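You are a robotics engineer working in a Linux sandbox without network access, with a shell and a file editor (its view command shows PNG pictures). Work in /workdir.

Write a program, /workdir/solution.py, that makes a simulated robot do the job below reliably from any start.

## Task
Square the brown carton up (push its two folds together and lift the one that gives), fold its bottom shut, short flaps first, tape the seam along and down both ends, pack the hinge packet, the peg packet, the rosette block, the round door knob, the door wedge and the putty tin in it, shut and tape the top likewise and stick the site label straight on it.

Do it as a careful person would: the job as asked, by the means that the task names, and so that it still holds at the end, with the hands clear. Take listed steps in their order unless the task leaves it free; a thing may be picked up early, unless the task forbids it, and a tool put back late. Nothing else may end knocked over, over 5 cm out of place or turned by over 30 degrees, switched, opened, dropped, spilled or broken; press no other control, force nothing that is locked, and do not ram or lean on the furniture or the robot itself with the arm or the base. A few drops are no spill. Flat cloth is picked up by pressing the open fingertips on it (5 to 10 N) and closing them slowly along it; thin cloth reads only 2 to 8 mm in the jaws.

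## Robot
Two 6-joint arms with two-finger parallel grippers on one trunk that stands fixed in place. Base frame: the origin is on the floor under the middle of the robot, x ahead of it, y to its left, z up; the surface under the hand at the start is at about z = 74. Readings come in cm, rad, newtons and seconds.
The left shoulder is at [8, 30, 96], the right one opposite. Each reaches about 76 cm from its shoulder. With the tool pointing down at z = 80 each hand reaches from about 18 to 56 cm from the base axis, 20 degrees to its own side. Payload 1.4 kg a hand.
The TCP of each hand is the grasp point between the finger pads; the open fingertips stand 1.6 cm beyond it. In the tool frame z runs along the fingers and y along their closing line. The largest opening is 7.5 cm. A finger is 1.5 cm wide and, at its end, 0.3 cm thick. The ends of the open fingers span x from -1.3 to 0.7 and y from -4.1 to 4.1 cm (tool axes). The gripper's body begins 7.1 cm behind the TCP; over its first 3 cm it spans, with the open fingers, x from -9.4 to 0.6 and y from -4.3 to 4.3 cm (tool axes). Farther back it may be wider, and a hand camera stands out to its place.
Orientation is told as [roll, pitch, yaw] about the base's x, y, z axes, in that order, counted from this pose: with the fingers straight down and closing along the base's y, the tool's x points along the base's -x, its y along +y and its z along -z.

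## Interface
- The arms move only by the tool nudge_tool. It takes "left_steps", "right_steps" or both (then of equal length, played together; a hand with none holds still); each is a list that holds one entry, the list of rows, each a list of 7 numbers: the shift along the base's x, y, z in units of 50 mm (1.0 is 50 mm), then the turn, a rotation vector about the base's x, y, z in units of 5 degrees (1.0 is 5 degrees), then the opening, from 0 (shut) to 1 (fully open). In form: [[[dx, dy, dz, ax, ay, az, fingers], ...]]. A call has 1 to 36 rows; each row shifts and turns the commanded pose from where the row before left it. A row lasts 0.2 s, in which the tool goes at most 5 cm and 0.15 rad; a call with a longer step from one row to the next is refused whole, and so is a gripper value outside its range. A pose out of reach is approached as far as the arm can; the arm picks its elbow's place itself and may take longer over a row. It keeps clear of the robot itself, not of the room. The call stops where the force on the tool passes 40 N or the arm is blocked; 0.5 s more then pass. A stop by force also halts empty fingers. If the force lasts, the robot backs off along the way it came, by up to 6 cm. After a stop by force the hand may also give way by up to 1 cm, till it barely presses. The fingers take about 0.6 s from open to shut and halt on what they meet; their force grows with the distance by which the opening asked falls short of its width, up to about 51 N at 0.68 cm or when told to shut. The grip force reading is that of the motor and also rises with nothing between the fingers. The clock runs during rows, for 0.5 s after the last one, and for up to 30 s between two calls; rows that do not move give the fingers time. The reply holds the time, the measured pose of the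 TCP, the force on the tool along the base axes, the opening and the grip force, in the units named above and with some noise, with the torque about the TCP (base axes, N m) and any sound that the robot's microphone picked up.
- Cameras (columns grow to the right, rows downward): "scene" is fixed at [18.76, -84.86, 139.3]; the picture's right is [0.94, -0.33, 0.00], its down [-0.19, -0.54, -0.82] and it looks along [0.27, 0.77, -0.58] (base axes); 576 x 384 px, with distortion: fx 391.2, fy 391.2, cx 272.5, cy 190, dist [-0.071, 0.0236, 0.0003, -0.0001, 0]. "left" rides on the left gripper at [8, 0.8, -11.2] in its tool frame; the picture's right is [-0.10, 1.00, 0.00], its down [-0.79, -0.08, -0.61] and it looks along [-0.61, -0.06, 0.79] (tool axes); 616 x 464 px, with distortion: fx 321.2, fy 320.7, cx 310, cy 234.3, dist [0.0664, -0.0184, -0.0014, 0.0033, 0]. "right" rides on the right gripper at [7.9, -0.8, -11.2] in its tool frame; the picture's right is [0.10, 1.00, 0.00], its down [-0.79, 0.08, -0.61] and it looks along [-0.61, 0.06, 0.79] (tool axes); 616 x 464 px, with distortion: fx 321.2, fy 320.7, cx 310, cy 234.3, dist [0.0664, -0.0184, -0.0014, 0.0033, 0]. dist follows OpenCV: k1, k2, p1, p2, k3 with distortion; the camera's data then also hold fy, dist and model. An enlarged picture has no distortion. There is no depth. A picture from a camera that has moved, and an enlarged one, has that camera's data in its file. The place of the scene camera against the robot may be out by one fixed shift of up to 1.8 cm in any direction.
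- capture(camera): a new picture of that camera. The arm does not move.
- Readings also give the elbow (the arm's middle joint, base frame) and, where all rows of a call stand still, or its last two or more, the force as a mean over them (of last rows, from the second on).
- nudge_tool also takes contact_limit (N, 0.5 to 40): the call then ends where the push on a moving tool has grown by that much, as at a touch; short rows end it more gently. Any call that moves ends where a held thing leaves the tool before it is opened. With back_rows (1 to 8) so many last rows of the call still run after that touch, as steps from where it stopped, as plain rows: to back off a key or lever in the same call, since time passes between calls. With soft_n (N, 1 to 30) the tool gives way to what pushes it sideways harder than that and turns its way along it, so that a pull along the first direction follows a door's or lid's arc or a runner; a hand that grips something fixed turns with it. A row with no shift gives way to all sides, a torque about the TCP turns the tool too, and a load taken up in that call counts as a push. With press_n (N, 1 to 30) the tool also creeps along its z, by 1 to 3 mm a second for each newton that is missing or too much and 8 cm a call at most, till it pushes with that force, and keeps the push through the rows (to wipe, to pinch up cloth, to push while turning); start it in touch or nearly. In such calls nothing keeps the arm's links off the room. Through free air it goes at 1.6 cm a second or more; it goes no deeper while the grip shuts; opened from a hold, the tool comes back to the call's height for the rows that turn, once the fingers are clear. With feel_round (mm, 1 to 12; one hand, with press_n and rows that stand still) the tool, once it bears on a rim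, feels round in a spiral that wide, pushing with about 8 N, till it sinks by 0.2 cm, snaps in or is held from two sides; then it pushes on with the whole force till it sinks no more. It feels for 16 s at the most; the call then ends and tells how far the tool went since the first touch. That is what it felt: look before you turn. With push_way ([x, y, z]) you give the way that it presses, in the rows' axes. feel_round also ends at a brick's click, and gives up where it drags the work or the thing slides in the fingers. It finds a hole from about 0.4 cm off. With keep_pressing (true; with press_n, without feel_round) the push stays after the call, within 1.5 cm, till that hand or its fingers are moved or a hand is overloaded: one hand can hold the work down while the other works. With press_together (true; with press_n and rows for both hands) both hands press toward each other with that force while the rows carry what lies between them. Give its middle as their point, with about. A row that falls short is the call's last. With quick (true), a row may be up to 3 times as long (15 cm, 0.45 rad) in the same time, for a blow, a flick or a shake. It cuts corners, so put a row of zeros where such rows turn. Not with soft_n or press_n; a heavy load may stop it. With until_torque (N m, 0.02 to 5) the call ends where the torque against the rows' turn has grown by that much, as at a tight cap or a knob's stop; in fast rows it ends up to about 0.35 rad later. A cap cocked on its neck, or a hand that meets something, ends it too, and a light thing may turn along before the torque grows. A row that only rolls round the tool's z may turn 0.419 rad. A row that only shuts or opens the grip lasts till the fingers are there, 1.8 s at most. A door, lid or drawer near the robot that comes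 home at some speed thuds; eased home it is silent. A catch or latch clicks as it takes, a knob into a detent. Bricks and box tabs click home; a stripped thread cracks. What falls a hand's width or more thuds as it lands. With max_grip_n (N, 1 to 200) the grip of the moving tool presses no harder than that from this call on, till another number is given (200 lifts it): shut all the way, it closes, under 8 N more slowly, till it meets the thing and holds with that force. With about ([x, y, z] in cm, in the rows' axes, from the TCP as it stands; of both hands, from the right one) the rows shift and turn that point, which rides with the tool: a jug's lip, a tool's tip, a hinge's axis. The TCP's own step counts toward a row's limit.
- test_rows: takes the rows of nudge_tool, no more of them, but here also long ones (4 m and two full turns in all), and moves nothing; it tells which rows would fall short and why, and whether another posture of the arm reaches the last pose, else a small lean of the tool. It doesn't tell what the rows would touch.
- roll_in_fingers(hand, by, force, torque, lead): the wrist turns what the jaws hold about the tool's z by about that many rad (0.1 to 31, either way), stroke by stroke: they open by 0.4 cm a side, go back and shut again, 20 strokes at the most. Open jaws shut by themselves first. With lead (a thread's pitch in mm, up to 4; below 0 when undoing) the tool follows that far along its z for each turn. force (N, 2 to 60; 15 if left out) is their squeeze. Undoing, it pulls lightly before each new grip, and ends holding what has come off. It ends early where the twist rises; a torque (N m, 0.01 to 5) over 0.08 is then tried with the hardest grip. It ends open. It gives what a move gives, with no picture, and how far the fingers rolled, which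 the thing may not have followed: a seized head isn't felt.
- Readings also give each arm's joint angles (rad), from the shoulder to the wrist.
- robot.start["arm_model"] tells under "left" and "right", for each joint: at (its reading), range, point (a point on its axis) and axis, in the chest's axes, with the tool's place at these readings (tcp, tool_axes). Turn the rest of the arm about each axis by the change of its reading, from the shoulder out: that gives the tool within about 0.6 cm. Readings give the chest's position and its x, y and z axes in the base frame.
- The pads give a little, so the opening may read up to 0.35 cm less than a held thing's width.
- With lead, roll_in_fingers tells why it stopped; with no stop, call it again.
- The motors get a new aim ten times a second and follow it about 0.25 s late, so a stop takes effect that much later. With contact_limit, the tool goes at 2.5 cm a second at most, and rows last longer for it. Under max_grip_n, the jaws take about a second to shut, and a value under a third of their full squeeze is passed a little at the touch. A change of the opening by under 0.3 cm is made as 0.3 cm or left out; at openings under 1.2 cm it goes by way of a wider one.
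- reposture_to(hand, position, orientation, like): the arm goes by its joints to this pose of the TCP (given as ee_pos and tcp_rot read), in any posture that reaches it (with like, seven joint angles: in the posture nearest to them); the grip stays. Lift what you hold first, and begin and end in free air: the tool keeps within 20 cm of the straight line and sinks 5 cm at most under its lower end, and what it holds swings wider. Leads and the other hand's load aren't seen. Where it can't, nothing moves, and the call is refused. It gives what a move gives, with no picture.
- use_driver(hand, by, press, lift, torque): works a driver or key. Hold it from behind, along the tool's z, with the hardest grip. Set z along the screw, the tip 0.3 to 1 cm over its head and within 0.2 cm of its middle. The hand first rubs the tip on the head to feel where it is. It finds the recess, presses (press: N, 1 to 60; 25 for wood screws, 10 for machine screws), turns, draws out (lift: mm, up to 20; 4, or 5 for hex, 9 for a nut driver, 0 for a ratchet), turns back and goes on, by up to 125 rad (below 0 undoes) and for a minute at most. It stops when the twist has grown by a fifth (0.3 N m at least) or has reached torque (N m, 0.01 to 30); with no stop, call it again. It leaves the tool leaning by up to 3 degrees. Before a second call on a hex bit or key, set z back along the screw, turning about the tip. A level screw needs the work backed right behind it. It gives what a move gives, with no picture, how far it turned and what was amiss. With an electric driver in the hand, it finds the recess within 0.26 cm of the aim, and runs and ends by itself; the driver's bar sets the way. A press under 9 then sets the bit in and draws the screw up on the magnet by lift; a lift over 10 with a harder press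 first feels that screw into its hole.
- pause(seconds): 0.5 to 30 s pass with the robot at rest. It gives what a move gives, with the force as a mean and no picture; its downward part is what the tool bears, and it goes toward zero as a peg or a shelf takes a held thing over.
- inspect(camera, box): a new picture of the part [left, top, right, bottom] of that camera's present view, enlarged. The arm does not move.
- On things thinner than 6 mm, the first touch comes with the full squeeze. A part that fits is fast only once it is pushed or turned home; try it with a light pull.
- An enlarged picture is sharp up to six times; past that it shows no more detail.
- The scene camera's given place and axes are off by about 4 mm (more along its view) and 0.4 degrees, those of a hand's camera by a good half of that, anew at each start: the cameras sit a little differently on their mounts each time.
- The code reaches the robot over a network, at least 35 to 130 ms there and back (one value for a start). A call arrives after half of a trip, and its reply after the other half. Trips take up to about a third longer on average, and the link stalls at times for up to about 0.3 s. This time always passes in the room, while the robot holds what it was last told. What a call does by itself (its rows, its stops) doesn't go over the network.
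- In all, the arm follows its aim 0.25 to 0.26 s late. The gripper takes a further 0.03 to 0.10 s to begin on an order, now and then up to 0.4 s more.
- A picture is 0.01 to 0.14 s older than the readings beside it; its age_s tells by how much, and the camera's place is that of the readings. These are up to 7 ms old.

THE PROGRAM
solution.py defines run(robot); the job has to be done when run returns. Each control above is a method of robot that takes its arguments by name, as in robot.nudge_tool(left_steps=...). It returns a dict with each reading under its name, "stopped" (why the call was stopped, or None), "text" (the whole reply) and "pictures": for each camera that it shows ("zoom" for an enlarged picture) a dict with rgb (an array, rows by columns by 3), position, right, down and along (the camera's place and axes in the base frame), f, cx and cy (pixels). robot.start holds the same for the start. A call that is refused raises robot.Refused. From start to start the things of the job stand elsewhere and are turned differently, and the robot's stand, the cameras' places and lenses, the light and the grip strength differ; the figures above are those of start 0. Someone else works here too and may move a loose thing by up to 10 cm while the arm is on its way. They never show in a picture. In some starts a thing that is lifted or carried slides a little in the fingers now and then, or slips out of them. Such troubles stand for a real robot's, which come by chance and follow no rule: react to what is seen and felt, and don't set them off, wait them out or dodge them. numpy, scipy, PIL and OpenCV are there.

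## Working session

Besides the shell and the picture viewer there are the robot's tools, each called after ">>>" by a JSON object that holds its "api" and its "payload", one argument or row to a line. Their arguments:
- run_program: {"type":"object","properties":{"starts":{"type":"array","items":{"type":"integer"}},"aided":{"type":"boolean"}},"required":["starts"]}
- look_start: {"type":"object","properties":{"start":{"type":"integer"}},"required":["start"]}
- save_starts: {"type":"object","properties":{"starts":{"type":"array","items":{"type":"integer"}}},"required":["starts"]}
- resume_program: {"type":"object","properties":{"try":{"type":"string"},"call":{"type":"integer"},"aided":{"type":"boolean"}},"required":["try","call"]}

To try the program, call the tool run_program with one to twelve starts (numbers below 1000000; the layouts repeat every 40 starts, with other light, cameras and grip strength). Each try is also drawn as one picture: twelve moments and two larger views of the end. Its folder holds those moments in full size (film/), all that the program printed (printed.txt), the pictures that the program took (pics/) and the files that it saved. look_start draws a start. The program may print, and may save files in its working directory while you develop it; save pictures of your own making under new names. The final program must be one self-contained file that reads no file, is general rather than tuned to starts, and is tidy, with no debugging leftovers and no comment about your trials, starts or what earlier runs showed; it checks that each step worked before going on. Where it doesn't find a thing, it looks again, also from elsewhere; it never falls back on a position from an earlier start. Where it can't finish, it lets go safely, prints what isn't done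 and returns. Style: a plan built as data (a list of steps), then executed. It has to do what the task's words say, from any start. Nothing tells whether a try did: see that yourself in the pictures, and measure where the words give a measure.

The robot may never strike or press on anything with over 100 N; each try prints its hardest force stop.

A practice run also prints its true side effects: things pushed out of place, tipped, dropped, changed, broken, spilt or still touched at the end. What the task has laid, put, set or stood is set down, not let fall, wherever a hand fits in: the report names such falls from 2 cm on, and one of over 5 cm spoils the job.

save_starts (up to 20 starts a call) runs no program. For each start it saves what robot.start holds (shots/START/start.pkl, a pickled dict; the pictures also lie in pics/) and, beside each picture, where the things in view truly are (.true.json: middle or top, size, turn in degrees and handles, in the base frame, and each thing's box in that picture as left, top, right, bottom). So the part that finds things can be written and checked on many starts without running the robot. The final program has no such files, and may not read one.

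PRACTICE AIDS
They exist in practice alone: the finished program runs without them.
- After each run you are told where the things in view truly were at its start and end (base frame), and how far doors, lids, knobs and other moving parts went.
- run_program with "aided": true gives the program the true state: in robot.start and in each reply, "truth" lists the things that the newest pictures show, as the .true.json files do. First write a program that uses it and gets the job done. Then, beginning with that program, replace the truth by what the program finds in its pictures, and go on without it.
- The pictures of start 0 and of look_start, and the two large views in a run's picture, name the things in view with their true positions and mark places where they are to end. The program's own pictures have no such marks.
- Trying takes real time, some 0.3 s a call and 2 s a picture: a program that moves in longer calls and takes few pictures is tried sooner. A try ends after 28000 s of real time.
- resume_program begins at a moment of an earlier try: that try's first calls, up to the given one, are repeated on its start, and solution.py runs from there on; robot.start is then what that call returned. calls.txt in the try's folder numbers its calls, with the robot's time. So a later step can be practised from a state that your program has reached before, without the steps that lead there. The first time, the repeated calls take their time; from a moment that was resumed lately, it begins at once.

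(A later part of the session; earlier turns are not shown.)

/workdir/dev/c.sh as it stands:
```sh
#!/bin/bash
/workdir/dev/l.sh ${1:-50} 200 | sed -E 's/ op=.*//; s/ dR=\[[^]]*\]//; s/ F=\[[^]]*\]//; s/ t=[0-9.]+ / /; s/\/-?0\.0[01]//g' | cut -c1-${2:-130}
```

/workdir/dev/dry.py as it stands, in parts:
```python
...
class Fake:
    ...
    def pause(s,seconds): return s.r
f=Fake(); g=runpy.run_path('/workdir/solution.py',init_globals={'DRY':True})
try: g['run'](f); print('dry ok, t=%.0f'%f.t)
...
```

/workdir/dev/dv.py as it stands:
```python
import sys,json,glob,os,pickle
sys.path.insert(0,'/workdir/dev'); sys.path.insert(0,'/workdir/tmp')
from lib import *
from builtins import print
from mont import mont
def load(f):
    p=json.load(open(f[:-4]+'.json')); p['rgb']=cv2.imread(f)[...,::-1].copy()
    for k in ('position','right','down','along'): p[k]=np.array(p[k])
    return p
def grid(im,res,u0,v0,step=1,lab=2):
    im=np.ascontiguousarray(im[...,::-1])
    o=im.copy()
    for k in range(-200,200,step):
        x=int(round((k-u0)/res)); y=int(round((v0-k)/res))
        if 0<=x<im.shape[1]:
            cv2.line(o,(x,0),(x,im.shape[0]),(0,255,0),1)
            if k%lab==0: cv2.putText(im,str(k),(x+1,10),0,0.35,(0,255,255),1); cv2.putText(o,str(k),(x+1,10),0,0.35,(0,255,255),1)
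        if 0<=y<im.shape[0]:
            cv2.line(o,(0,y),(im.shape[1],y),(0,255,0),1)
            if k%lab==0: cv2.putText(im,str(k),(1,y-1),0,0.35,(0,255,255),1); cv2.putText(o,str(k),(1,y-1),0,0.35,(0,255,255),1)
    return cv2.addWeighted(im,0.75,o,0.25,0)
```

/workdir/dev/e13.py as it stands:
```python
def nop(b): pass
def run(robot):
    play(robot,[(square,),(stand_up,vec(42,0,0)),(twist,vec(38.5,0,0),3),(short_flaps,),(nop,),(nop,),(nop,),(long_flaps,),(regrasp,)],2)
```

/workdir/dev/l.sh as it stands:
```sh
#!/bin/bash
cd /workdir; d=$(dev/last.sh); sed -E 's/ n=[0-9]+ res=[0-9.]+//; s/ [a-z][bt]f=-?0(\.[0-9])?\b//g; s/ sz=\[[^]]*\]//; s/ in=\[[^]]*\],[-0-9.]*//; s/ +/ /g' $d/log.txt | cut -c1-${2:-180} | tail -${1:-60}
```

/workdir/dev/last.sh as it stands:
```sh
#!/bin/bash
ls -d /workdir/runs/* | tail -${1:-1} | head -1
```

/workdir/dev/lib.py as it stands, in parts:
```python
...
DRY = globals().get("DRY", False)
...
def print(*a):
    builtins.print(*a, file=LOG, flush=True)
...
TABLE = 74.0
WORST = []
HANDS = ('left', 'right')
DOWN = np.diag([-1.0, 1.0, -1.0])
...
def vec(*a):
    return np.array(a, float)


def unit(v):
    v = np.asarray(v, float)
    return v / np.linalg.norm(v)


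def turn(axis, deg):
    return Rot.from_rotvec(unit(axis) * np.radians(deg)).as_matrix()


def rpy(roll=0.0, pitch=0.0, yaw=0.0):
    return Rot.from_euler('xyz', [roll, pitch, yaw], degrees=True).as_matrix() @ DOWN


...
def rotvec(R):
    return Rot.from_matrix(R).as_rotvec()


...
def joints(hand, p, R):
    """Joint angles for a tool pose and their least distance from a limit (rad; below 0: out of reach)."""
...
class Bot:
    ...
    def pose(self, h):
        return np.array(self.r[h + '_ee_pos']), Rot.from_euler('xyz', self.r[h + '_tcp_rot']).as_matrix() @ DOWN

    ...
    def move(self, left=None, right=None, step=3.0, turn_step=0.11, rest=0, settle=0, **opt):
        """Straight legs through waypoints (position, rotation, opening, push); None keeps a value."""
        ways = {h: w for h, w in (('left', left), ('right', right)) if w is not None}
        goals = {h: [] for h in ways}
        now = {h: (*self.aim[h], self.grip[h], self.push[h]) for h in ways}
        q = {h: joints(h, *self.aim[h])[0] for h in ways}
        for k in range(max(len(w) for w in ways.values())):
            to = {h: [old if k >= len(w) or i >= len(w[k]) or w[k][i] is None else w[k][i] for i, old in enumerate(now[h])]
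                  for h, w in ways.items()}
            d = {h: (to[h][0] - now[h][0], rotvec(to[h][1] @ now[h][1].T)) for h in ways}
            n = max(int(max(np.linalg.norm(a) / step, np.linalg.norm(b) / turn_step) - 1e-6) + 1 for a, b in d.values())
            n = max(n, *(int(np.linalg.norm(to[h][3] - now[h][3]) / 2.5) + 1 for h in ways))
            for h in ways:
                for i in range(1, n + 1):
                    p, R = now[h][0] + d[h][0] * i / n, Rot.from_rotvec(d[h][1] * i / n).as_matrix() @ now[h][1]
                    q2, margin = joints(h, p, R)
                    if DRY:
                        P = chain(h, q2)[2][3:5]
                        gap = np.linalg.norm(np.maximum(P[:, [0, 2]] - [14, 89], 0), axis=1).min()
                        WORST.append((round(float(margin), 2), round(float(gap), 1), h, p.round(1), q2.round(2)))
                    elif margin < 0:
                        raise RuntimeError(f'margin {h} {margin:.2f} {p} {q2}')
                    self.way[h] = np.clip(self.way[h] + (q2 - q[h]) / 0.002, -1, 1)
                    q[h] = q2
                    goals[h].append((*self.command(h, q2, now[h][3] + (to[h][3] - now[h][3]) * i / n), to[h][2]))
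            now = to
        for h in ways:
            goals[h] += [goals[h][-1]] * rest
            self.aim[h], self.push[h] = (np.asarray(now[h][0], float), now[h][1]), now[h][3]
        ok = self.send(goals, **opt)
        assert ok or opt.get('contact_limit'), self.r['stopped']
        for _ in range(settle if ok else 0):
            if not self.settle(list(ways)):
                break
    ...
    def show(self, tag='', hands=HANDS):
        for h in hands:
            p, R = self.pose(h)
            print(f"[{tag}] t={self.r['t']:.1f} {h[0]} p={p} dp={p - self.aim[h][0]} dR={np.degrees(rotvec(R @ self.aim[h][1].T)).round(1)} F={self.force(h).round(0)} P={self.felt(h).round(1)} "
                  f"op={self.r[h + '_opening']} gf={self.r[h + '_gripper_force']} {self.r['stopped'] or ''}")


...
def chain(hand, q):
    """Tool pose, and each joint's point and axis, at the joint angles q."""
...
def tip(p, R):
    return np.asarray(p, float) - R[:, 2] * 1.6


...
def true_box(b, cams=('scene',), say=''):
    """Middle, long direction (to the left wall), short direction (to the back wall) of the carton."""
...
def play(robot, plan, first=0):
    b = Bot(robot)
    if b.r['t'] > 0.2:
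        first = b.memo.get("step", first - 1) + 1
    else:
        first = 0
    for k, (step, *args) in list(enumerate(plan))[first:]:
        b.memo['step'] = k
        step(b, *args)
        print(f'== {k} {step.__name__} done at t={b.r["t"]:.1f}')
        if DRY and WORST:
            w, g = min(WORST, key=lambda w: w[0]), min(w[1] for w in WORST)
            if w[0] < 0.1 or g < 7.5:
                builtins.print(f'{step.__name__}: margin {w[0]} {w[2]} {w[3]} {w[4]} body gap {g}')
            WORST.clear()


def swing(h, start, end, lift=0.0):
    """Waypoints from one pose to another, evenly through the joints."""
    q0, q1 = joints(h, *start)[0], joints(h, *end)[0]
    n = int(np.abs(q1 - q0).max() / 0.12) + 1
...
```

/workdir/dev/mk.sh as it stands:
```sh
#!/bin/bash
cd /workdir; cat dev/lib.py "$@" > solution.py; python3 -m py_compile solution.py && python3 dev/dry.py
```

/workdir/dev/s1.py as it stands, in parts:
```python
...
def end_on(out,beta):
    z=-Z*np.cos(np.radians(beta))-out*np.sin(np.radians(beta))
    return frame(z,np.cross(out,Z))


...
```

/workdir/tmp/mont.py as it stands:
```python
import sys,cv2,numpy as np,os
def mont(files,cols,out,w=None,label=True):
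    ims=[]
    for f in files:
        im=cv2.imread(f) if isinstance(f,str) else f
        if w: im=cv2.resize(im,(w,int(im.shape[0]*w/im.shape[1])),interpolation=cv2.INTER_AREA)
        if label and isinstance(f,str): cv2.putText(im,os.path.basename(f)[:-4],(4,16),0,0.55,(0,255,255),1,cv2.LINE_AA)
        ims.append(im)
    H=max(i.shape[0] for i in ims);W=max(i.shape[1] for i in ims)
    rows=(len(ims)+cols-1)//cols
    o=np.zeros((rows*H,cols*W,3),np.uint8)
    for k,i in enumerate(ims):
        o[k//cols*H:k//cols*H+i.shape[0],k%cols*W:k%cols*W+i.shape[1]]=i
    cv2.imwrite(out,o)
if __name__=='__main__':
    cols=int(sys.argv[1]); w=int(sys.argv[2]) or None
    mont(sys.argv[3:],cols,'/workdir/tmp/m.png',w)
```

```bash
cd /workdir && tail -2 runs/041_start0/log.txt | cut -c1-400; cat > dev/e14.py <<'E'
def run(robot):
    import pickle
    b=Bot(robot)
    rng=np.random.default_rng(1); out=[]
    def rand(h):
        sg=1 if h=='left' else -1
        while True:
            R=rpy(-sg*rng.uniform(-10,55),rng.uniform(-50,0),0)@turn(Z,rng.choice([0,0,sg*90,-sg*90,rng.uniform(-100,100)]))
            p=vec(38,0,92)+rng.uniform(-1,1,3)*vec(8,3,6)
            if all(joints(h,p+sg*Y*d,R)[1]>.08 for d in (-2,10,24)): return p,R
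    def row(a,c,o): return [*map(float,(c[0]-a[0])/5),*map(float,np.degrees(rotvec(c[1]@a[1].T))/5),o]
    for k in range(0 if DRY else 260):
        P={h:rand(h) for h in HANDS}; o={h:float(rng.choice([0,1])) for h in HANDS}
        mover=HANDS[k%2]; rows={}
        for h,sg in zip(HANDS,(1,-1)):
            p,R=P[h]; w=[b.pose(h),(p+sg*Y*24,R)]
            w+=[(p+sg*Y*24,R),(p-sg*Y*2,R)] if h==mover else [(p,R),(p,R)]
            rows[h+'_steps']=[[row(w[i],w[i+1],o[h]) for i in range(3)]]
        try: t=robot.test_rows(**rows)['text']
        except robot.Refused as e: t='refused '+str(e)
        out.append((P,o,mover,t))
        if k<4: print(t[:700])
    pickle.dump(out,open('meet.pkl','wb'))
E
dev/mk.sh dev/e14.py
```

```text
<66> m=[39.36  1.14 87.58] a=98/-0.01 s=10/-0.00 th=92 bbf=4 fbf=67 ftf=0 lbf=91 rbf=90 rtf=0
   !! right hand out of reach, approached as far as the arm can: row 4 (row 4: the arm would meet the other arm; short by 2.2 cm and 0.052 rad) || stopped: None
dry ok, t=0
```

>>> {"api": "run_program", "payload": {
  "starts": [0]
}}

```text
start 0: the program ran to its end; ended at 24 s after 260 calls; force stops 0; side effects: none; picture: runs/042_start0/film.png
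truly, at the start (base frame, cm): brown carton middle [43.5, 4.0, 74.2], turned -90.0 degrees; hinge packet middle [35.1, 28.1, 75.4], turned -179.0 degrees; brown carton inside top [39.0, 4.0, 82.8], turned -90.0 degrees; peg packet middle [32.9, 41.0, 75.7], turned -21.0 degrees; rosette block middle [62.6, 12.4, 75.2], turned -23.0 degrees; round door knob middle [46.6, 30.4, 75.9], turned 103.0 degrees; door wedge middle [59.4, 23.2, 75.5], turned -88.0 degrees; putty tin middle [63.4, 35.5, 75.7], turned -34.0 degrees; site label middle [42.0, -50.0, 81.5], turned -90.0 degrees; brown carton back bottom flap middle [34.1, -13.0, 75.2], turned to 0.0 degrees (shut 90.0, open 0.0); brown carton front bottom flap middle [34.1, 4.0, 74.2], turned to 0.0 degrees (shut 90.0, open 0.0); brown carton left bottom flap middle [34.5, 7.5, 74.9], turned to 0.0 degrees (shut 90.0, open 0.0); brown carton right bottom flap middle [34.5, -16.5, 74.5], turned to -0.0 degrees (shut 90.0, open 0.0); brown carton back wall middle [43.5, -13.0, 75.2], turned to 178.0 degrees (shut 90.0, open 0.0); brown carton left wall middle [43.5, 7.5, 74.9], turned to 2.0 degrees (shut 90.0, open 0.0); brown carton right wall middle [43.5, -16.5, 74.5], turned to 2.0 degrees (shut 90.0, open 0.0)
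truly, at the end (base frame, cm): brown carton middle [43.5, 4.0, 74.2], turned -90.0 degrees; hinge packet middle [35.1, 28.1, 75.4], turned -179.0 degrees; brown carton inside top [39.0, 4.0, 82.8], turned -90.0 degrees; peg packet middle [32.9, 41.0, 75.7], turned -21.0 degrees; rosette block middle [62.6, 12.4, 75.2], turned -23.0 degrees; round door knob middle [46.6, 30.4, 75.9], turned 103.0 degrees; door wedge middle [59.4, 23.2, 75.5], turned -88.0 degrees; putty tin middle [63.4, 35.5, 75.7], turned -34.0 degrees; site label middle [42.0, -50.0, 81.5], turned -90.0 degrees; brown carton back bottom flap middle [34.1, -13.0, 75.2], turned to 0.0 degrees (shut 90.0, open 0.0); brown carton front bottom flap middle [34.1, 4.0, 74.2], turned to 0.0 degrees (shut 90.0, open 0.0); brown carton left bottom flap middle [34.5, 7.5, 74.9], turned to 0.0 degrees (shut 90.0, open 0.0); brown carton right bottom flap middle [34.5, -16.5, 74.5], turned to -0.0 degrees (shut 90.0, open 0.0); brown carton back wall middle [43.5, -13.0, 75.2], turned to 178.0 degrees (shut 90.0, open 0.0); brown carton left wall middle [43.5, 7.5, 74.9], turned to 2.0 degrees (shut 90.0, open 0.0); brown carton right wall middle [43.5, -16.5, 74.5], turned to 2.0 degrees (shut 90.0, open 0.0)
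truly, parts that move: brown carton back bottom flap turns from 90 (shut) to 0 (open) degrees: 0 at the start, 0 to 0 on the way, 0 at the end; brown carton front bottom flap turns from 90 (shut) to 0 (open) degrees: 0 at the start, 0 to 0 on the way, 0 at the end; brown carton left bottom flap turns from 90 (shut) to 0 (open) degrees: 0 at the start, 0 to 0 on the way, 0 at the end; brown carton right bottom flap turns from 90 (shut) to 0 (open) degrees: -0 at the start, -0 to -0 on the way, -0 at the end; brown carton back wall turns from 90 (shut) to 0 (open) degrees: 178 at the start, 178 to 178 on the way, 178 at the end; brown carton left wall turns from 90 (shut) to 0 (open) degrees: 2 at the start, 2 to 2 on the way, 2 at the end; brown carton right wall turns from 90 (shut) to 0 (open) degrees: 2 at the start, 2 to 2 on the way, 2 at the end
```

```bash
cd /workdir && cat $(dev/last.sh)/log.txt | cut -c1-600
```

```text
left hand would fall short: row 3 (row 3: the arm would meet the other arm; short by 8.5 cm and 0.0 rad; no clear posture reaches the last pose from here; it does with the tool turned by [-0.244, -0.105, 0.035] rad about the base axes)
right hand would fall short: row 3 (row 3: the arm would meet the other arm; short by 15.9 cm and 0.0 rad; another posture of the arm reaches the last pose)
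every row is in reach
every row is in reach
```

```bash
cd /workdir && cat > tmp/meet.py <<'E'
import sys; sys.path.insert(0,'/workdir/dev')
from dv import *
import re
from scipy.optimize import least_squares
out=pickle.load(open('/workdir/runs/042_start0/meet.pkl','rb'))
S=[];free=[]
for P,o,mv,t in out:
    sg=1 if mv=='left' else -1
    m=re.match(mv+r' hand would fall short: row 3 \(row 3: the arm would meet the other arm; short by ([\d.]+) cm and ([\d.]+)',t)
    Q=dict(P)
    if m and float(m[2])<.02:
        Q[mv]=(P[mv][0]+sg*Y*(float(m[1])-2),P[mv][1]); S.append((Q,o,sg))
    elif t.startswith('every'):
        Q[mv]=(P[mv][0]-sg*Y*2,P[mv][1]); free.append((Q,o))
print(len(S),len(free))
from scipy.spatial import cKDTree
def box(x,y,h,n=1.0):
    g=np.meshgrid(*[np.linspace(a,b,int((b-a)/n)+2) for a,b in (x,y,h)]); return np.column_stack([g[0].ravel(),g[1].ravel(),-g[2].ravel()])
def cloud(h,p,R,o):
    f=[]
    for hh in np.arange(-1.6,5.6,.8):
        back=np.interp(hh,[-1.6,0,2.5,3.8,4.6],[-0.6,-2,-4.5,-6.5,-9.4]); th=.3+.305*(hh+1.6)
        for s in (1,-1): f.append(box((back,.7),sorted((s*3.75*o,s*(3.75*o+th))),(hh,hh+.01)))
    parts={'finger':np.vstack(f),'body':box((-9.4,.6),(-4.3,4.3),(5.5,8.5)),'cam':box((6.8,9.2),(-1.2,1.2),(10,12.4))}
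    t=np.linspace(0,2*np.pi,16,endpoint=False)
    parts['cyl']=np.array([(-4.4+2.9*np.cos(a),2.9*np.sin(a),-z) for a in t for z in np.arange(8,20)])
    parts={k:p+v@R.T for k,v in parts.items()}
    q=joints(h,p,R)[0]; _,_,P,A=chain(h,q)
    u=unit(np.cross(A[4],Z+.01*X)); w=np.cross(A[4],u)
    parts['j5']=np.array([P[4]+A[4]*z+2.9*(u*np.cos(a)+w*np.sin(a)) for a in t for z in np.arange(-10,10.1,1) if z*(A[4]@np.cross(A[3],P[4]-P[3]))*-1>-22])
    return parts
D=[]
for Q,o,sg in S:
    a,c=cloud('left',*Q['left'],o['left']),cloud('right',*Q['right'],o['right'])
    d={(i,j):cKDTree(a[i]).query(c[j])[0].min() for i in a for j in c}
    k=min(d,key=d.get); D.append((k,d[k]))
import collections
G=collections.defaultdict(list)
for k,v in D: G[tuple(sorted(k))].append(v)
for k,v in G.items(): print(k,len(v),np.percentile(v,[0,10,50,90,100]).round(1))
E
python3 tmp/meet.py
```

```text
164 96
('body', 'finger') 47 [0.  0.1 0.1 0.4 4.4]
('cyl', 'finger') 6 [0.1 0.1 0.1 0.6 1. ]
('body', 'cam') 6 [0.1 0.1 0.2 0.3 0.3]
('body', 'body') 23 [0.  0.1 0.1 0.2 0.4]
('finger', 'j5') 10 [0.1 0.3 0.7 1.6 1.7]
('finger', 'finger') 14 [0.  0.  0.1 0.4 1.2]
('body', 'j5') 15 [0.2 0.6 1.2 1.9 2.3]
('cam', 'finger') 7 [0.  0.1 0.3 0.4 0.7]
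('j5', 'j5') 19 [0.1 0.1 0.3 0.4 0.7]
('cyl', 'j5') 3 [0.2 0.2 0.4 0.5 0.5]
('body', 'cyl') 6 [0.1 0.1 0.1 1.8 3.4]
('cam', 'cyl') 4 [0.2 0.2 0.2 0.3 0.3]
('cam', 'j5') 3 [0.1 0.2 0.3 0.7 0.8]
('cam', 'cam') 1 [0.3 0.3 0.3 0.3 0.3]
```

```bash
cd /workdir
python3 - <<'E'
s=open('/workdir/dev/lib.py').read()
s=s.replace('''        for h in ways:
            goals[h] += [goals[h][-1]] * rest
''','''        if DRY:
            for i in range(len(aims[next(iter(ways))])):
                GAPS.append((GAP({h: aims[h][i] if h in ways else (*self.aim[h], self.grip[h]) for h in HANDS}),
                             GAP({h: goals[h][i] if h in ways else (*self.cmd[h], self.grip[h]) for h in HANDS}), self.r['t']))
        for h in ways:
            goals[h] += [goals[h][-1]] * rest
''')
s=s.replace('''        goals = {h: [] for h in ways}
        now =''','''        goals = {h: [] for h in ways}
        aims = {h: [] for h in ways}
        now =''')
s=s.replace('''                    q[h] = q2
''','''                    q[h] = q2
                    aims[h].append((p, R, to[h][2]))
''')
s=s.replace('WORST = []\n','WORST, GAPS = [], []\n')
s=s.replace('''            WORST.clear()
''','''            WORST.clear()
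            a, c = min(GAPS, key=lambda g: g[0][0]), min(GAPS, key=lambda g: g[1][0])
            if a[0][0] < 2.5 or c[1][0] < 1:
                builtins.print(f'{step.__name__}: hands {a[0]} | commanded {c[1]}')
            GAPS.clear()
''')
open('/workdir/dev/lib.py','w').write(s)
s=open('/workdir/dev/dry.py').read()
s=s.replace("f=Fake(); g=runpy.run_path('/workdir/solution.py',init_globals={'DRY':True})","""from scipy.spatial import cKDTree
import functools
def box(x,y,h,n=1.0):
    g=np.meshgrid(*[np.linspace(a,b,int((b-a)/n)+2) for a,b in (x,y,h)]); return np.column_stack([g[0].ravel(),g[1].ravel(),-g[2].ravel()])
T16=np.linspace(0,2*np.pi,12,endpoint=False)
@functools.cache
def shape(o):
    f=[]
    for hh in np.arange(-1.6,5.6,.8):
        back=np.interp(hh,[-1.6,0,2.5,3.8,4.6],[-0.6,-2,-4.5,-6.5,-9.4]); th=.3+.305*(hh+1.6)
        for s in (1,-1): f.append(box((back,.7),sorted((s*3.75*o,s*(3.75*o+th))),(hh,hh+.01)))
    return {'finger':np.vstack(f),'body':box((-9.4,.6),(-4.3,4.3),(5.5,8.5)),'cam':box((6.8,9.2),(-1.2,1.2),(10,12.4)),
            'cyl':np.array([(-4.4+2.9*np.cos(a),2.9*np.sin(a),-z) for a in T16 for z in np.arange(8,20)])}
def cloud(h,p,R,o):
    parts={k:p+v@R.T for k,v in shape(round(o,1)).items()}
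    q=g['joints'](h,p,R)[0]; _,_,P,A=g['chain'](h,q); ax=A[4]*(1 if h=='left' else -1); u=A[3]; w=np.cross(ax,u)
    parts['j5']=np.array([P[4]+ax*z+2.9*(u*np.cos(a)+w*np.sin(a)) for a in T16 for z in np.arange(-3,10.1,1)])
    return np.vstack(list(parts.values())),sum(([k]*len(v) for k,v in parts.items()),[])
def GAP(P):
    if np.linalg.norm(P['left'][0]-P['right'][0])>32: return (9,)
    (a,na),(c,nc)=cloud('left',*P['left']),cloud('right',*P['right'])
    d,i=cKDTree(a).query(c,distance_upper_bound=9); j=d.argmin()
    return (round(float(d[j]),1),na[i[j]],nc[j],P['left'][0].round(0).tolist(),P['right'][0].round(0).tolist()) if d[j]<9 else (9,)
f=Fake(); g=runpy.run_path('/workdir/solution.py',init_globals={'DRY':True,'GAP':GAP})""")
open('/workdir/dev/dry.py','w').write(s)
E
cat > dev/s3.py <<'E'
def long_flaps(b):
    m,a,s=true_box(b,say='start')
    s=np.cross(a,Z); top=m+5.2*Z; yaw=np.degrees(np.arctan2(s[1],s[0]))
    def spot(side,psi,r):
        c,sn=np.cos(np.radians(psi)),np.sin(np.radians(psi))
        nrm=side*c+Z*sn
        return top+side*8.6+r*(Z*c-side*sn)+nrm*.2,nrm
    load=lambda psi:np.interp(psi,[0,10,22,35,50],[0,6,10,9,7])
    def near(psi):
        p,nrm=spot(-s,psi,np.interp(psi,[50,90],[6.3,5.3])); R=rpy(0,np.interp(psi,[20,85],[-38,-28]),yaw)
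        return tip(p-s*np.interp(psi,[0,30,80],[.9,.4,0])-a*5,R),R,.9,-nrm*load(psi)
    def far(psi,r,y,beta=45,op=5.5):
        p,nrm=spot(s,psi,r); R=end_on(a,beta)
        return tip(p+a*y-s*op/2,R),R,op/7.5
    b.point['left']=far(0,5,0)[1].T@s*2.7+vec(0,0,1.2)
    p,R,_,_=near(0); q,Q,o=far(0,5,-4,50,4)
    b.move(right=[(p-12*a+5*Z+8*s,),(p-14*a-2*s+3*Z,R,.9),(p-10*a-3*s,),(p-2*s,),(p-.5*s,)],left=[(q+12*a+6*Z-5*s,),(q+10*a+6*Z+1.5*s,Q,o),(q+a*2+5*Z+1.5*s,),(q+1.5*s,),(q+.3*s,)]); b.show('pre'); true_box(b,say='pre')
    for psi in (24,48):
        w=[near(psi-12),near(psi)]
        b.move(right=w,left=[(*far(4,5,-4,50,4),-s*(v[3]@s)) for v in w],step=1.5); b.show(str(psi)); m2,a2,s2=true_box(b,say=str(psi))
    b.move(right=[near(60),near(66),near(78),near(90)],left=[(q+.8*s,None,None,0*Z),(q+1.5*s+a*4+Z,),(far(0,6.5,5,55,4)[0]+1.5*s,end_on(a,55)),(None,)],step=2); b.show('90'); m2,a2,s2=true_box(b,say='90')
    b.move(right=[(None,None,None,-24*Z)],left=[(*far(0,6.5,4,55,4),0*Z)]); b.show('anchor'); true_box(b,say='anchor')
    for psi in (22,44,66,85):
        w=[(*far(v,np.interp(v,[50,85],[6.5,5.9]),np.interp(v,[35,70],[4,9]),np.interp(v,[40,80],[55,35]),np.interp(v,[50,85],[4,5.5])),-spot(s,v,0)[1]*load(v)*1.15) for v in (psi-10,psi)]
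        b.move(left=w,right=[(None,None,None,-np.interp(psi,[44,66],[24,12])*Z-s*(v[3]@s)*.5) for v in w],step=1.5); b.show(str(psi)); m2,a2,s2=true_box(b,say=str(psi))
        assert DRY or a2@a>.97 and np.linalg.norm(m2-m)<2.5
    b.point['left']=vec(0,0,1.2)
    b.move(left=[(*far(90,5.9,9,35),-19*Z)],right=[(None,None,None,-8*Z)],step=1); b.show('hold'); true_box(b,say='hold')
    p,R=b.aim['right']
    b.move(right=[(p+Z,None,None,0*Z),(p+4*Z-4*a,),(p+4*Z-18*a-5*s,),(vec(30,-28,100),rpy())]); b.show('alone'); true_box(b,say='alone')
E
time dev/mk.sh dev/s1.py dev/s2.py dev/s3.py dev/e13.py
```

```text
short_flaps: margin 0.06 right [ 39.5 -18.4 103.5] [ 0.05  0.27  1.4   1.47  0.7  -1.57] body gap 28.4
long_flaps: margin 0.07 right [ 36.7 -17.1 105.4] [ 0.11  0.16  1.45  1.47  0.73 -1.49] body gap 27.6
long_flaps: hands (2.2, 'body', 'finger', [45.0, -2.0, 99.0], [34.0, -5.0, 98.0]) | commanded (0.1, 'body', 'body', [40.0, -3.0, 99.0], [35.0, -5.0, 99.0])
dry ok, t=131
real	0m2.218s
user	0m2.264s
sys	0m0.071s
```

>>> {"api": "resume_program", "payload": {
  "try": "039_start0",
  "call": 77,
  "aided": true
}}

```text
start 0: the program crashed; ended at 189 s after 13 calls; force stops 0; side effects: site carton back bottom is still touched; site carton front bottom is still touched; picture: runs/043_start0/film.png
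truly, at the start (base frame, cm): brown carton middle [43.5, 4.0, 74.2], turned -90.0 degrees; hinge packet middle [35.1, 28.1, 75.4], turned -179.0 degrees; brown carton inside top [39.0, 4.0, 82.8], turned -90.0 degrees; peg packet middle [32.9, 41.0, 75.7], turned -21.0 degrees; rosette block middle [62.6, 12.4, 75.2], turned -23.0 degrees; round door knob middle [46.6, 30.4, 75.9], turned 103.0 degrees; door wedge middle [59.4, 23.2, 75.5], turned -88.0 degrees; putty tin middle [63.4, 35.5, 75.7], turned -34.0 degrees; site label middle [42.0, -50.0, 81.5], turned -90.0 degrees; brown carton back bottom flap middle [34.1, -13.0, 75.2], turned to 0.0 degrees (shut 90.0, open 0.0); brown carton front bottom flap middle [34.1, 4.0, 74.2], turned to 0.0 degrees (shut 90.0, open 0.0); brown carton left bottom flap middle [34.5, 7.5, 74.9], turned to 0.0 degrees (shut 90.0, open 0.0); brown carton right bottom flap middle [34.5, -16.5, 74.5], turned to -0.0 degrees (shut 90.0, open 0.0); brown carton back wall middle [43.5, -13.0, 75.2], turned to 178.0 degrees (shut 90.0, open 0.0); brown carton left wall middle [43.5, 7.5, 74.9], turned to 2.0 degrees (shut 90.0, open 0.0); brown carton right wall middle [43.5, -16.5, 74.5], turned to 2.0 degrees (shut 90.0, open 0.0)
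truly, at the end (base frame, cm): brown carton middle [33.1, -2.0, 87.3], turned -56.0 degrees; brown carton inside top [40.2, 2.8, 92.0], turned -56.0 degrees; peg packet middle [32.9, 41.0, 75.7], turned -21.0 degrees; rosette block middle [62.7, 12.4, 75.2], turned -22.0 degrees; site label middle [42.0, -50.0, 81.5], turned -90.0 degrees; brown carton back bottom flap middle [45.9, 7.5, 97.1], turned to 15.3 degrees (shut 90.0, open 0.0); brown carton back wall middle [47.1, 8.3, 87.9], turned to 87.9 degrees (shut 90.0, open 0.0); brown carton left bottom flap middle [35.7, 9.6, 92.2], turned to 91.2 degrees (shut 90.0, open 0.0); brown carton front bottom flap middle [35.9, -0.1, 94.7], turned to 58.0 degrees (shut 90.0, open 0.0); brown carton right bottom flap middle [44.3, -3.6, 92.3], turned to 89.7 degrees (shut 90.0, open 0.0); brown carton front top flap middle [34.4, -1.2, 78.1], turned to 16.2 degrees (shut 90.0, open 0.0); brown carton right wall middle [47.0, -6.9, 87.6], turned to 92.2 degrees (shut 90.0, open 0.0); brown carton left wall middle [33.2, 13.2, 87.6], turned to 92.1 degrees (shut 90.0, open 0.0); brown carton right top flap middle [47.2, -6.7, 78.6], turned to 0.1 degrees (shut 90.0, open 0.0); brown carton left top flap middle [33.5, 13.4, 78.6], turned to -0.0 degrees (shut 90.0, open 0.0); blue tape gun middle [45.9, -35.3, 76.9], turned 5.0 degrees
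truly, parts that move: brown carton back bottom flap turns from 90 (shut) to 0 (open) degrees: 0 at the start, -0.5 to 15.3 on the way, 15.3 at the end; brown carton front bottom flap turns from 90 (shut) to 0 (open) degrees: 0 at the start, 0 to 58 on the way, 58 at the end; brown carton left bottom flap turns from 90 (shut) to 0 (open) degrees: 0 at the start, 0 to 91.4 on the way, 91.2 at the end; brown carton right bottom flap turns from 90 (shut) to 0 (open) degrees: -0 at the start, -0 to 90 on the way, 89.7 at the end; brown carton back wall turns from 90 (shut) to 0 (open) degrees: 178 at the start, 87.8 to 178 on the way, 87.9 at the end; brown carton left wall turns from 90 (shut) to 0 (open) degrees: 2 at the start, 2 to 92.1 on the way, 92.1 at the end; brown carton right wall turns from 90 (shut) to 0 (open) degrees: 2 at the start, 2 to 92.2 on the way, 92.2 at the end; brown carton right top flap turns from 90 (shut) to 0 (open) degrees: 0.1 at the start, 0.1 to 0.1 on the way, 0.1 at the end
Traceback (most recent call last):
  File "solution.py", line 619, in run
    play(robot,[(square,),(stand_up,vec(42,0,0)),(twist,vec(38.5,0,0),3),(short_flaps,),(nop,),(nop,),(nop,),(long_flaps,),(regrasp,)],2)
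    ~~~~^^^^^^^^^^^^^^^^^^^^^^^^^^^^^^^^^^^^^^^^^^^^^^^^^^^^^^^^^^^^^^^^^^^^^^^^^^^^^^^^^^^^^^^^^^^^^^^^^^^^^^^^^^^^^^^^^^^^^^^^^^^^^^^^^
  File "solution.py", line 434, in play
    step(b, *args)
    ~~~~^^^^^^^^^^
  File "solution.py", line 612, in long_flaps
    assert DRY or a2@a>.97 and np.linalg.norm(m2-m)<2.5
           ^^^^^^^^^^^^^^^^^^^^^^^^^^^^^^^^^^^^^^^^^^^^
AssertionError
```

```bash
cd /workdir && dev/c.sh
```

```text
 !! taken || stopped: None
resumed /workdir/runs/039_start0/state.pkl 172.8 0.31
<start> m=[38.76 -0.07 87.6 ] a=94 s=2 th=88 btf=1 fbf=1 lbf=91 rbf=90
[pre] l p=[46.14 -2.28 98.61] dp=[ 0.11 0.07 -0.23] P=[-0.4 0.2 0.4]
[pre] r p=[ 27.9 -5.85 100.05] dp=[-0.04 -0.03 -0.33] P=[-0.6 -0.2 1.7]
<pre> m=[38.42 -0.26 87.6 ] a=95 s=3 th=88 bbf=1 btf=1 fbf=1 lbf=91 rbf=90
[24] l p=[45.05 -2.72 98.62] dp=[-0.33 -0.33 -0.22] P=[-9.6 1.4 1.5]
[24] r p=[30.83 -6.48 98.57] dp=[-0.6 -0.9 -1.35] P=[8.1 1. 0. ]
<24> m=[39.18 -0.69 87.63] a=99 s=7 th=88 bbf=6 fbf=14 lbf=91 rbf=90
[48] l p=[46.3 -2.23 98.7 ] dp=[ 0.92 0.16 -0.14] P=[-7.6 1. 1.5]
[48] r p=[32.2 -6. 97.14] dp=[-1.72 -0.59 -1.37] P=[ 7. 0.2 -3.2]
<48> m=[40.65 -0.17 87.68] a=99 s=7 th=88 bbf=10 fbf=17 ftf=-2 lbf=91 rbf=90
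[90] l p=[48.34 7.86 99.36] dp=[ 1.73 1.06 -0.84] P=[-4. -0.6 1.9]
[90] r p=[34.93 -4.62 94.76] dp=[-0.13 0.71 0.33] P=[ 0.6 -0.9 -7.7]
<90> m=[42.7 4.38 87.58] a=122 s=34 th=92 bbf=5 fbf=21 ftf=1 lbf=91 rbf=90
[anchor] l p=[46.95 6.79 99.69] dp=[ 1.77 1.09 -0.51] P=[-3.6 -1.2 0.9]
[anchor] r p=[31.57 -7.17 89.49] dp=[-3.49 -1.84 -4.94] P=[-2. -2.3 -5.2]
<anchor> m=[41.63 3.65 87.65] a=122 s=34 th=92 bbf=7 fbf=52 ftf=5 lbf=91 rbf=90
[22] l p=[43.9 5.84 99.45] dp=[ 1.16 0.31 -0.36] P=[-13.7 0.1 -2.7]
[22] r p=[30.58 -8.33 89.52] dp=[-4.48 -3. -4.91] P=[ 4.8 -0.4 -7.9]
<22> m=[40.1 3.13 87.56] a=124 s=36/0.03 th=92 bbf=15 fbf=58 ftf=16 lbf=91 rbf=90
```

```bash
cd /workdir
cat > dev/s3.py <<'E'
def long_flaps(b):
    m,a,s=true_box(b,say='start')
    s=np.cross(a,Z); top=m+5.2*Z; yaw=np.degrees(np.arctan2(s[1],s[0]))
    def down(side,deg): return -side*np.cos(np.radians(deg))-Z*np.sin(np.radians(deg))
    def near(x,z,f=0,deg=0,pitch=18):
        R=rpy(0,-pitch,yaw)
        return tip(top+s*(x-8.6)+Z*z-a*5,R),R,.9,down(-s,deg)*f
    def far(x,z,y,f=0,deg=0,beta=50,slew=0,op=4):
        R=turn(Z,slew)@end_on(a,beta)
        side=R[:,1]*np.sign(R[:,1]@s)
        return tip(top+s*(8.6-x)+Z*z+a*y-side*op/2,R),R,op/7.5,down(s,deg)*f
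    b.point['left']=far(0,5,0)[1].T@s*2.2+vec(0,0,1.2); b.point['right']=vec(-1,0,0)
    p,R,_,_=near(-5,4.3)
    b.move(right=[(p-5*a+6*Z+10*s,),(p-10*a+7*Z,R,.9),(p-4*a,),(p,),near(-3,4.3)],left=[far(6,10,8),far(-1.5,11,6),far(-1.5,10,-2),far(-1.5,5,-4),far(-.2,5,-4)]); b.show('pre'); true_box(b,say='pre')
    for w in ([near(-1.2,4.2,8,15),near(.8,4.2,11.5,22)],[near(2.3,4.2,11,30),near(3.5,3.5,9.5,45)]):
        b.move(right=w,left=[far(.4,5,-4,v[3]@s) for v in w],step=1.5); b.show('A'); m2,a2,s2=true_box(b,say='A')
    assert DRY or b.truth['brown carton front bottom flap']['now']>35
    b.move(right=[near(4,2.7,9,60),near(4.4,1.9,9,72,22),near(5,.9,9,82,25),near(5.2,.1,10,90,28)],left=[far(0,5,-4,3),far(-1.5,5.5,-3),far(-2.5,5.5,1,slew=10),far(-3,5.5,1,beta=55,slew=20)],step=2); b.show('90'); m2,a2,s2=true_box(b,say='90')
    b.point['right']=vec(0,0,1.5)
    pull=lambda x,z,y,f,deg,beta=55,slew=20,op=4:far(x,z,y,f,deg,beta,slew,op)
    b.move(right=[(None,None,None,-24*Z)],left=[pull(-1.6,5.5,1,0,0)]); b.show('anchor'); true_box(b,say='anchor')
    for w,N in (([pull(0,5.5,1,8,15),pull(1.9,5.4,1,11.5,22)],24),([pull(3,5,2,10,30),pull(4.3,4,4.5,8.5,45,50,10)],24),([pull(5.1,2.9,7,8,60,45,5,4.5),pull(5.6,1.5,9,8,75,38,0,5)],14)):
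        b.move(left=w,right=[(None,None,None,-N*Z-s*(v[3]@s)*.5) for v in w],step=1.5); b.show('B'); m2,a2,s2=true_box(b,say='B')
        assert DRY or a2@a>.97 and np.linalg.norm(m2-m)<2.5
    b.point['left']=vec(0,0,1.2)
    b.move(left=[pull(5.8,.1,9,19,90,35,0,5.5)],right=[(None,None,None,-8*Z)],step=1); b.show('hold'); true_box(b,say='hold')
    p,R=b.aim['right']
    b.move(right=[(p+Z,None,None,0*Z),(p+4*Z-4*a,),(p+4*Z-18*a-5*s,),(vec(30,-28,100),rpy())]); b.show('alone'); true_box(b,say='alone')
E
time dev/mk.sh dev/s1.py dev/s2.py dev/s3.py dev/e13.py
```

```text
short_flaps: margin 0.06 right [ 39.5 -18.4 103.5] [ 0.05  0.27  1.4   1.47  0.7  -1.57] body gap 28.4
long_flaps: hands (0.1, 'body', 'finger', [45.0, -2.0, 99.0], [34.0, -5.0, 97.0]) | commanded (0.0, 'body', 'body', [39.0, -3.0, 98.0], [36.0, -5.0, 98.0])
dry ok, t=130
real	0m2.100s
user	0m2.161s
sys	0m0.066s
```

```bash
cd /workdir && python3 - <<'E'
s=open('/workdir/dev/s3.py').read()
s=s.replace("slew=0,op=4)","slew=0,op=2.6)").replace("far(-1.5,5,-4),far(-.2,5,-4)","far(-1.2,5,-3),far(-.2,5,-3)").replace("far(-1.5,11,6),far(-1.5,10,-2)","far(-1.2,11,6),far(-1.2,10,0)")
s=s.replace("[near(2.3,4.2,11,30),near(3.5,3.5,9.5,45)]","[near(2.3,4.2,11,30,24),near(3.5,3.5,9.5,45,32)]").replace("far(.4,5,-4,v[3]@s)","far(.4,5,-3,v[3]@s)")
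s=s.replace("near(4,2.7,9,60),near(4.4,1.9,9,72,22),near(5,.9,9,82,25),near(5.2,.1,10,90,28)","near(4,2.7,9,60,34),near(4.4,1.9,9,72,34),near(5,.9,9,82,32),near(5.2,.1,10,90,30)")
s=s.replace("far(0,5,-4,3),far(-1.5,5.5,-3),far(-2.5,5.5,1,slew=10),far(-3,5.5,1,beta=55,slew=20)","far(0,5,-3,3),far(-1,5.5,-1),far(-1.5,5.5,1,slew=10,op=4),far(-2.5,5.5,1,beta=55,slew=20,op=4)")
open('/workdir/dev/s3.py','w').write(s)
E
dev/mk.sh dev/s1.py dev/s2.py dev/s3.py dev/e13.py
```

```text
short_flaps: margin 0.06 right [ 39.5 -18.4 103.5] [ 0.05  0.27  1.4   1.47  0.7  -1.57] body gap 28.4
long_flaps: hands (0.2, 'finger', 'finger', [43.0, 2.0, 99.0], [35.0, -5.0, 94.0]) | commanded (0.1, 'body', 'body', [41.0, -2.0, 99.0], [33.0, -4.0, 99.0])
dry ok, t=130
```

```bash
cd /workdir && python3 - <<'E'
s=open('/workdir/dev/s3.py').read()
s=s.replace("-a*5,R),R,.9","-a*5.3,R),R,.75").replace("(p-10*a+7*Z,R,.9)","(p-10*a+7*Z,R,.75)").replace("5,-3","5,-3.5")
s=s.replace("slew=20,op=4","slew=20,op=3").replace("slew=10,op=4","slew=10,op=3").replace("5.5,1,","5.5,2,").replace("5.4,1,","5.4,2,").replace("pull(3,5,2,","pull(3,5,3,").replace("pull(4.3,4,4.5,","pull(4.3,4,5.5,")
open('/workdir/dev/s3.py','w').write(s)
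E
dev/mk.sh dev/s1.py dev/s2.py dev/s3.py dev/e13.py
```

```text
short_flaps: margin 0.06 right [ 39.5 -18.4 103.5] [ 0.05  0.27  1.4   1.47  0.7  -1.57] body gap 28.4
long_flaps: hands (1.5, 'finger', 'finger', [43.0, 3.0, 99.0], [35.0, -6.0, 94.0]) | commanded (0.1, 'body', 'finger', [41.0, -3.0, 99.0], [33.0, -5.0, 99.0])
dry ok, t=130
```

>>> {"api": "resume_program", "payload": {
  "try": "039_start0",
  "call": 77,
  "aided": true
}}

```text
start 0: the program crashed; ended at 188 s after 12 calls; force stops 0; side effects: site carton back bottom is still touched; site carton front bottom is still touched; picture: runs/044_start0/film.png
truly, at the start (base frame, cm): brown carton middle [43.5, 4.0, 74.2], turned -90.0 degrees; hinge packet middle [35.1, 28.1, 75.4], turned -179.0 degrees; brown carton inside top [39.0, 4.0, 82.8], turned -90.0 degrees; peg packet middle [32.9, 41.0, 75.7], turned -21.0 degrees; rosette block middle [62.6, 12.4, 75.2], turned -23.0 degrees; round door knob middle [46.6, 30.4, 75.9], turned 103.0 degrees; door wedge middle [59.4, 23.2, 75.5], turned -88.0 degrees; putty tin middle [63.4, 35.5, 75.7], turned -34.0 degrees; site label middle [42.0, -50.0, 81.5], turned -90.0 degrees; brown carton back bottom flap middle [34.1, -13.0, 75.2], turned to 0.0 degrees (shut 90.0, open 0.0); brown carton front bottom flap middle [34.1, 4.0, 74.2], turned to 0.0 degrees (shut 90.0, open 0.0); brown carton left bottom flap middle [34.5, 7.5, 74.9], turned to 0.0 degrees (shut 90.0, open 0.0); brown carton right bottom flap middle [34.5, -16.5, 74.5], turned to -0.0 degrees (shut 90.0, open 0.0); brown carton back wall middle [43.5, -13.0, 75.2], turned to 178.0 degrees (shut 90.0, open 0.0); brown carton left wall middle [43.5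, 7.5, 74.9], turned to 2.0 degrees (shut 90.0, open 0.0); brown carton right wall middle [43.5, -16.5, 74.5], turned to 2.0 degrees (shut 90.0, open 0.0)
truly, at the end (base frame, cm): brown carton middle [30.5, -0.7, 87.6], turned -85.0 degrees; brown carton inside top [39.1, 0.1, 92.1], turned -85.0 degrees; peg packet middle [32.9, 41.0, 75.7], turned -21.0 degrees; rosette block middle [62.7, 12.4, 75.2], turned -22.0 degrees; putty tin middle [63.4, 35.5, 75.7], turned -34.0 degrees; site label middle [42.0, -50.0, 81.5], turned -90.0 degrees; brown carton back bottom flap middle [46.6, 0.5, 96.9], turned to 16.1 degrees (shut 90.0, open 0.0); brown carton right bottom flap middle [39.9, -7.8, 92.3], turned to 90.6 degrees (shut 90.0, open 0.0); brown carton front bottom flap middle [34.8, -0.3, 92.7], turned to 90.3 degrees (shut 90.0, open 0.0); brown carton left bottom flap middle [38.4, 7.8, 92.2], turned to 91.3 degrees (shut 90.0, open 0.0); brown carton back wall middle [47.8, 0.7, 87.6], turned to 91.0 degrees (shut 90.0, open 0.0); brown carton right wall middle [40.2, -12.1, 87.6], turned to 89.1 degrees (shut 90.0, open 0.0); brown carton left wall middle [38.0, 12.1, 87.6], turned to 89.1 degrees (shut 90.0, open 0.0); brown carton front top flap middle [30.2, -0.7, 78.2], turned to -3.2 degrees (shut 90.0, open 0.0); brown carton right top flap middle [40.2, -12.1, 78.6], turned to 0.1 degrees (shut 90.0, open 0.0); brown carton back top flap middle [47.7, 0.7, 78.3], turned to 0.8 degrees (shut 90.0, open 0.0)
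truly, parts that move: brown carton back bottom flap turns from 90 (shut) to 0 (open) degrees: 0 at the start, -0.5 to 16.1 on the way, 16.1 at the end; brown carton front bottom flap turns from 90 (shut) to 0 (open) degrees: 0 at the start, 0 to 90.3 on the way, 90.3 at the end; brown carton left bottom flap turns from 90 (shut) to 0 (open) degrees: 0 at the start, 0 to 91.4 on the way, 91.3 at the end; brown carton right bottom flap turns from 90 (shut) to 0 (open) degrees: -0 at the start, -0 to 90.6 on the way, 90.6 at the end; brown carton back wall turns from 90 (shut) to 0 (open) degrees: 178 at the start, 90.9 to 178 on the way, 91 at the end; brown carton left wall turns from 90 (shut) to 0 (open) degrees: 2 at the start, 2 to 89.1 on the way, 89.1 at the end; brown carton right wall turns from 90 (shut) to 0 (open) degrees: 2 at the start, 2 to 89.1 on the way, 89.1 at the end; brown carton right top flap turns from 90 (shut) to 0 (open) degrees: 0.1 at the start, 0.1 to 0.1 on the way, 0.1 at the end
Traceback (most recent call last):
  File "solution.py", line 617, in run
    play(robot,[(square,),(stand_up,vec(42,0,0)),(twist,vec(38.5,0,0),3),(short_flaps,),(nop,),(nop,),(nop,),(long_flaps,),(regrasp,)],2)
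    ~~~~^^^^^^^^^^^^^^^^^^^^^^^^^^^^^^^^^^^^^^^^^^^^^^^^^^^^^^^^^^^^^^^^^^^^^^^^^^^^^^^^^^^^^^^^^^^^^^^^^^^^^^^^^^^^^^^^^^^^^^^^^^^^^^^^^
  File "solution.py", line 434, in play
    step(b, *args)
    ~~~~^^^^^^^^^^
  File "solution.py", line 609, in long_flaps
    b.move(left=w,right=[(None,None,None,-N*Z-s*(v[3]@s)*.5) for v in w],step=1.5); b.show('B'); m2,a2,s2=true_box(b,say='B')
    ~~~~~~^^^^^^^^^^^^^^^^^^^^^^^^^^^^^^^^^^^^^^^^^^^^^^^^^^^^^^^^^^^^^^^^^^^^^^^^
  File "solution.py", line 205, in move
    assert ok or opt.get('contact_limit'), self.r['stopped']
           ^^^^^^^^^^^^^^^^^^^^^^^^^^^^^^
AssertionError: None
```

```bash
cd /workdir && dev/c.sh
```

```text
 !! taken || stopped: None
resumed /workdir/runs/039_start0/state.pkl 172.8 0.31
<start> m=[38.76 -0.07 87.6 ] a=94 s=2 th=88 btf=1 fbf=1 lbf=91 rbf=90
[pre] l p=[46.39 -1.75 98.61] dp=[-0.01 0.07 -0.23] P=[-0.4 0.2 0.5]
[pre] r p=[27.04 -6.17 98.44] dp=[-0.02 0.01 -0.2 ] P=[-0.1 -0. 0.9]
<pre> m=[38.72 -0.09 87.6 ] a=94 s=2 th=88 btf=1 fbf=1 lbf=91 rbf=90
[A] l p=[44.97 -2.16 98.59] dp=[-0.83 -0.3 -0.25] P=[-10. 0.5 1. ]
[A] r p=[31.59 -5.94 98.43] dp=[ 0.74 -0.02 -0.11] P=[ 9. 0.9 -3.2]
<A> m=[38.72 -0.26 87.59] a=95 s=2 th=88 bbf=9 fbf=28 lbf=91 rbf=90
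[A] l p=[45.08 -2.04 98.54] dp=[-0.72 -0.18 -0.3 ] P=[-6.2 0.5 0.9]
[A] r p=[32.52 -5.88 97.39] dp=[-0.67 -0.12 -0.28] P=[ 7.3 0.4 -5.9]
<A> m=[38.64 -0.31 87.59] a=95 s=3 th=88 bbf=8 fbf=52 lbf=91 rbf=90
[90] l p=[47.26 3.2 99.17] dp=[-0.53 -0.08 -0.04] P=[ 1.3 -0.3 -0.5]
[90] r p=[34.24 -5.53 95.02] dp=[-0.69 0.11 0.72] P=[ 3.1 0.8 -14.2]
<90> m=[39.66 0.03 87.55] a=95 s=4 th=89 fbf=90 ftf=-7 lbf=91 rbf=90
[anchor] l p=[47.32 3.12 99.34] dp=[ 0.43 -0.1 0.13] P=[-1.3 0.8 0.4]
[anchor] r p=[33.85 -5.69 94.2 ] dp=[-1.08 -0.05 -0.1 ] P=[ 1.8 0.4 -26.1]
<anchor> m=[39.66 0.03 87.54] a=95 s=4 th=89 bbf=1 fbf=90 ftf=-7 lbf=91 rbf=90
 !! left hand out of reach, approached as far as the arm can: row 5 (row 5: the arm would meet the other arm; short by 0.9 cm and 
```

```bash
cd /workdir && python3 - <<'E'
s=open('/workdir/dev/s3.py').read()
i=s.index("    b.move(right=[near(4,2.7"); j=s.index("    b.point['left']=vec(0,0,1.2)")
s=s[:i]+'''    b.move(right=[near(4,2.7,9,60,34),near(4.4,1.9,9,72,34),near(5,.9,9,82,32),near(5.4,.1,11,90,28)],left=[far(0,5,-3.5,3),far(-1,5.5,-2),far(-1.5,5.5,-1.5,slew=10,op=3),far(-2.5,5.5,-1.5,beta=55,slew=20,op=3)],step=2); b.show('90'); m2,a2,s2=true_box(b,say='90')
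    b.point['right']=vec(0,0,1.5)
    pull=lambda x,z,y,f,deg,beta=55,slew=20,op=3:far(x,z,y,f,deg,beta,slew,op)
    R=rpy(25,-20,yaw); p=top-s*3.0+Z*.1-a*5.3
    b.move(right=[(None,None,0),(None,),(tip(p,R),R),(None,None,None,-24*Z)],left=[pull(-1.6,5.5,-1.5,0,0)]); b.show('anchor'); true_box(b,say='anchor')
    for w,N in (([pull(0,5.5,-1.5,8,15),pull(1.9,5.4,-1.5,11.5,22)],24),([pull(3,5,-.5,10,30),pull(4.3,4,2.5,8.5,45,50,10)],24),([pull(5.1,2.9,5.5,8,60,45,5,4.5),pull(5.6,1.5,8.5,8,75,38,0,5)],14)):
        b.move(left=w,right=[(None,None,None,-N*Z-s*(v[3]@s)*.5) for v in w],step=1.5); b.show('B'); m2,a2,s2=true_box(b,say='B')
        assert DRY or a2@a>.97 and np.linalg.norm(m2-m)<2.5
'''+s[j:]
open('/workdir/dev/s3.py','w').write(s)
E
dev/mk.sh dev/s1.py dev/s2.py dev/s3.py dev/e13.py
```

```text
short_flaps: margin 0.06 right [ 39.5 -18.4 103.5] [ 0.05  0.27  1.4   1.47  0.7  -1.57] body gap 28.4
long_flaps: hands (2.1, 'finger', 'body', [44.0, -0.0, 99.0], [35.0, -6.0, 94.0]) | commanded (0.1, 'body', 'finger', [41.0, -3.0, 99.0], [33.0, -5.0, 99.0])
dry ok, t=132
```

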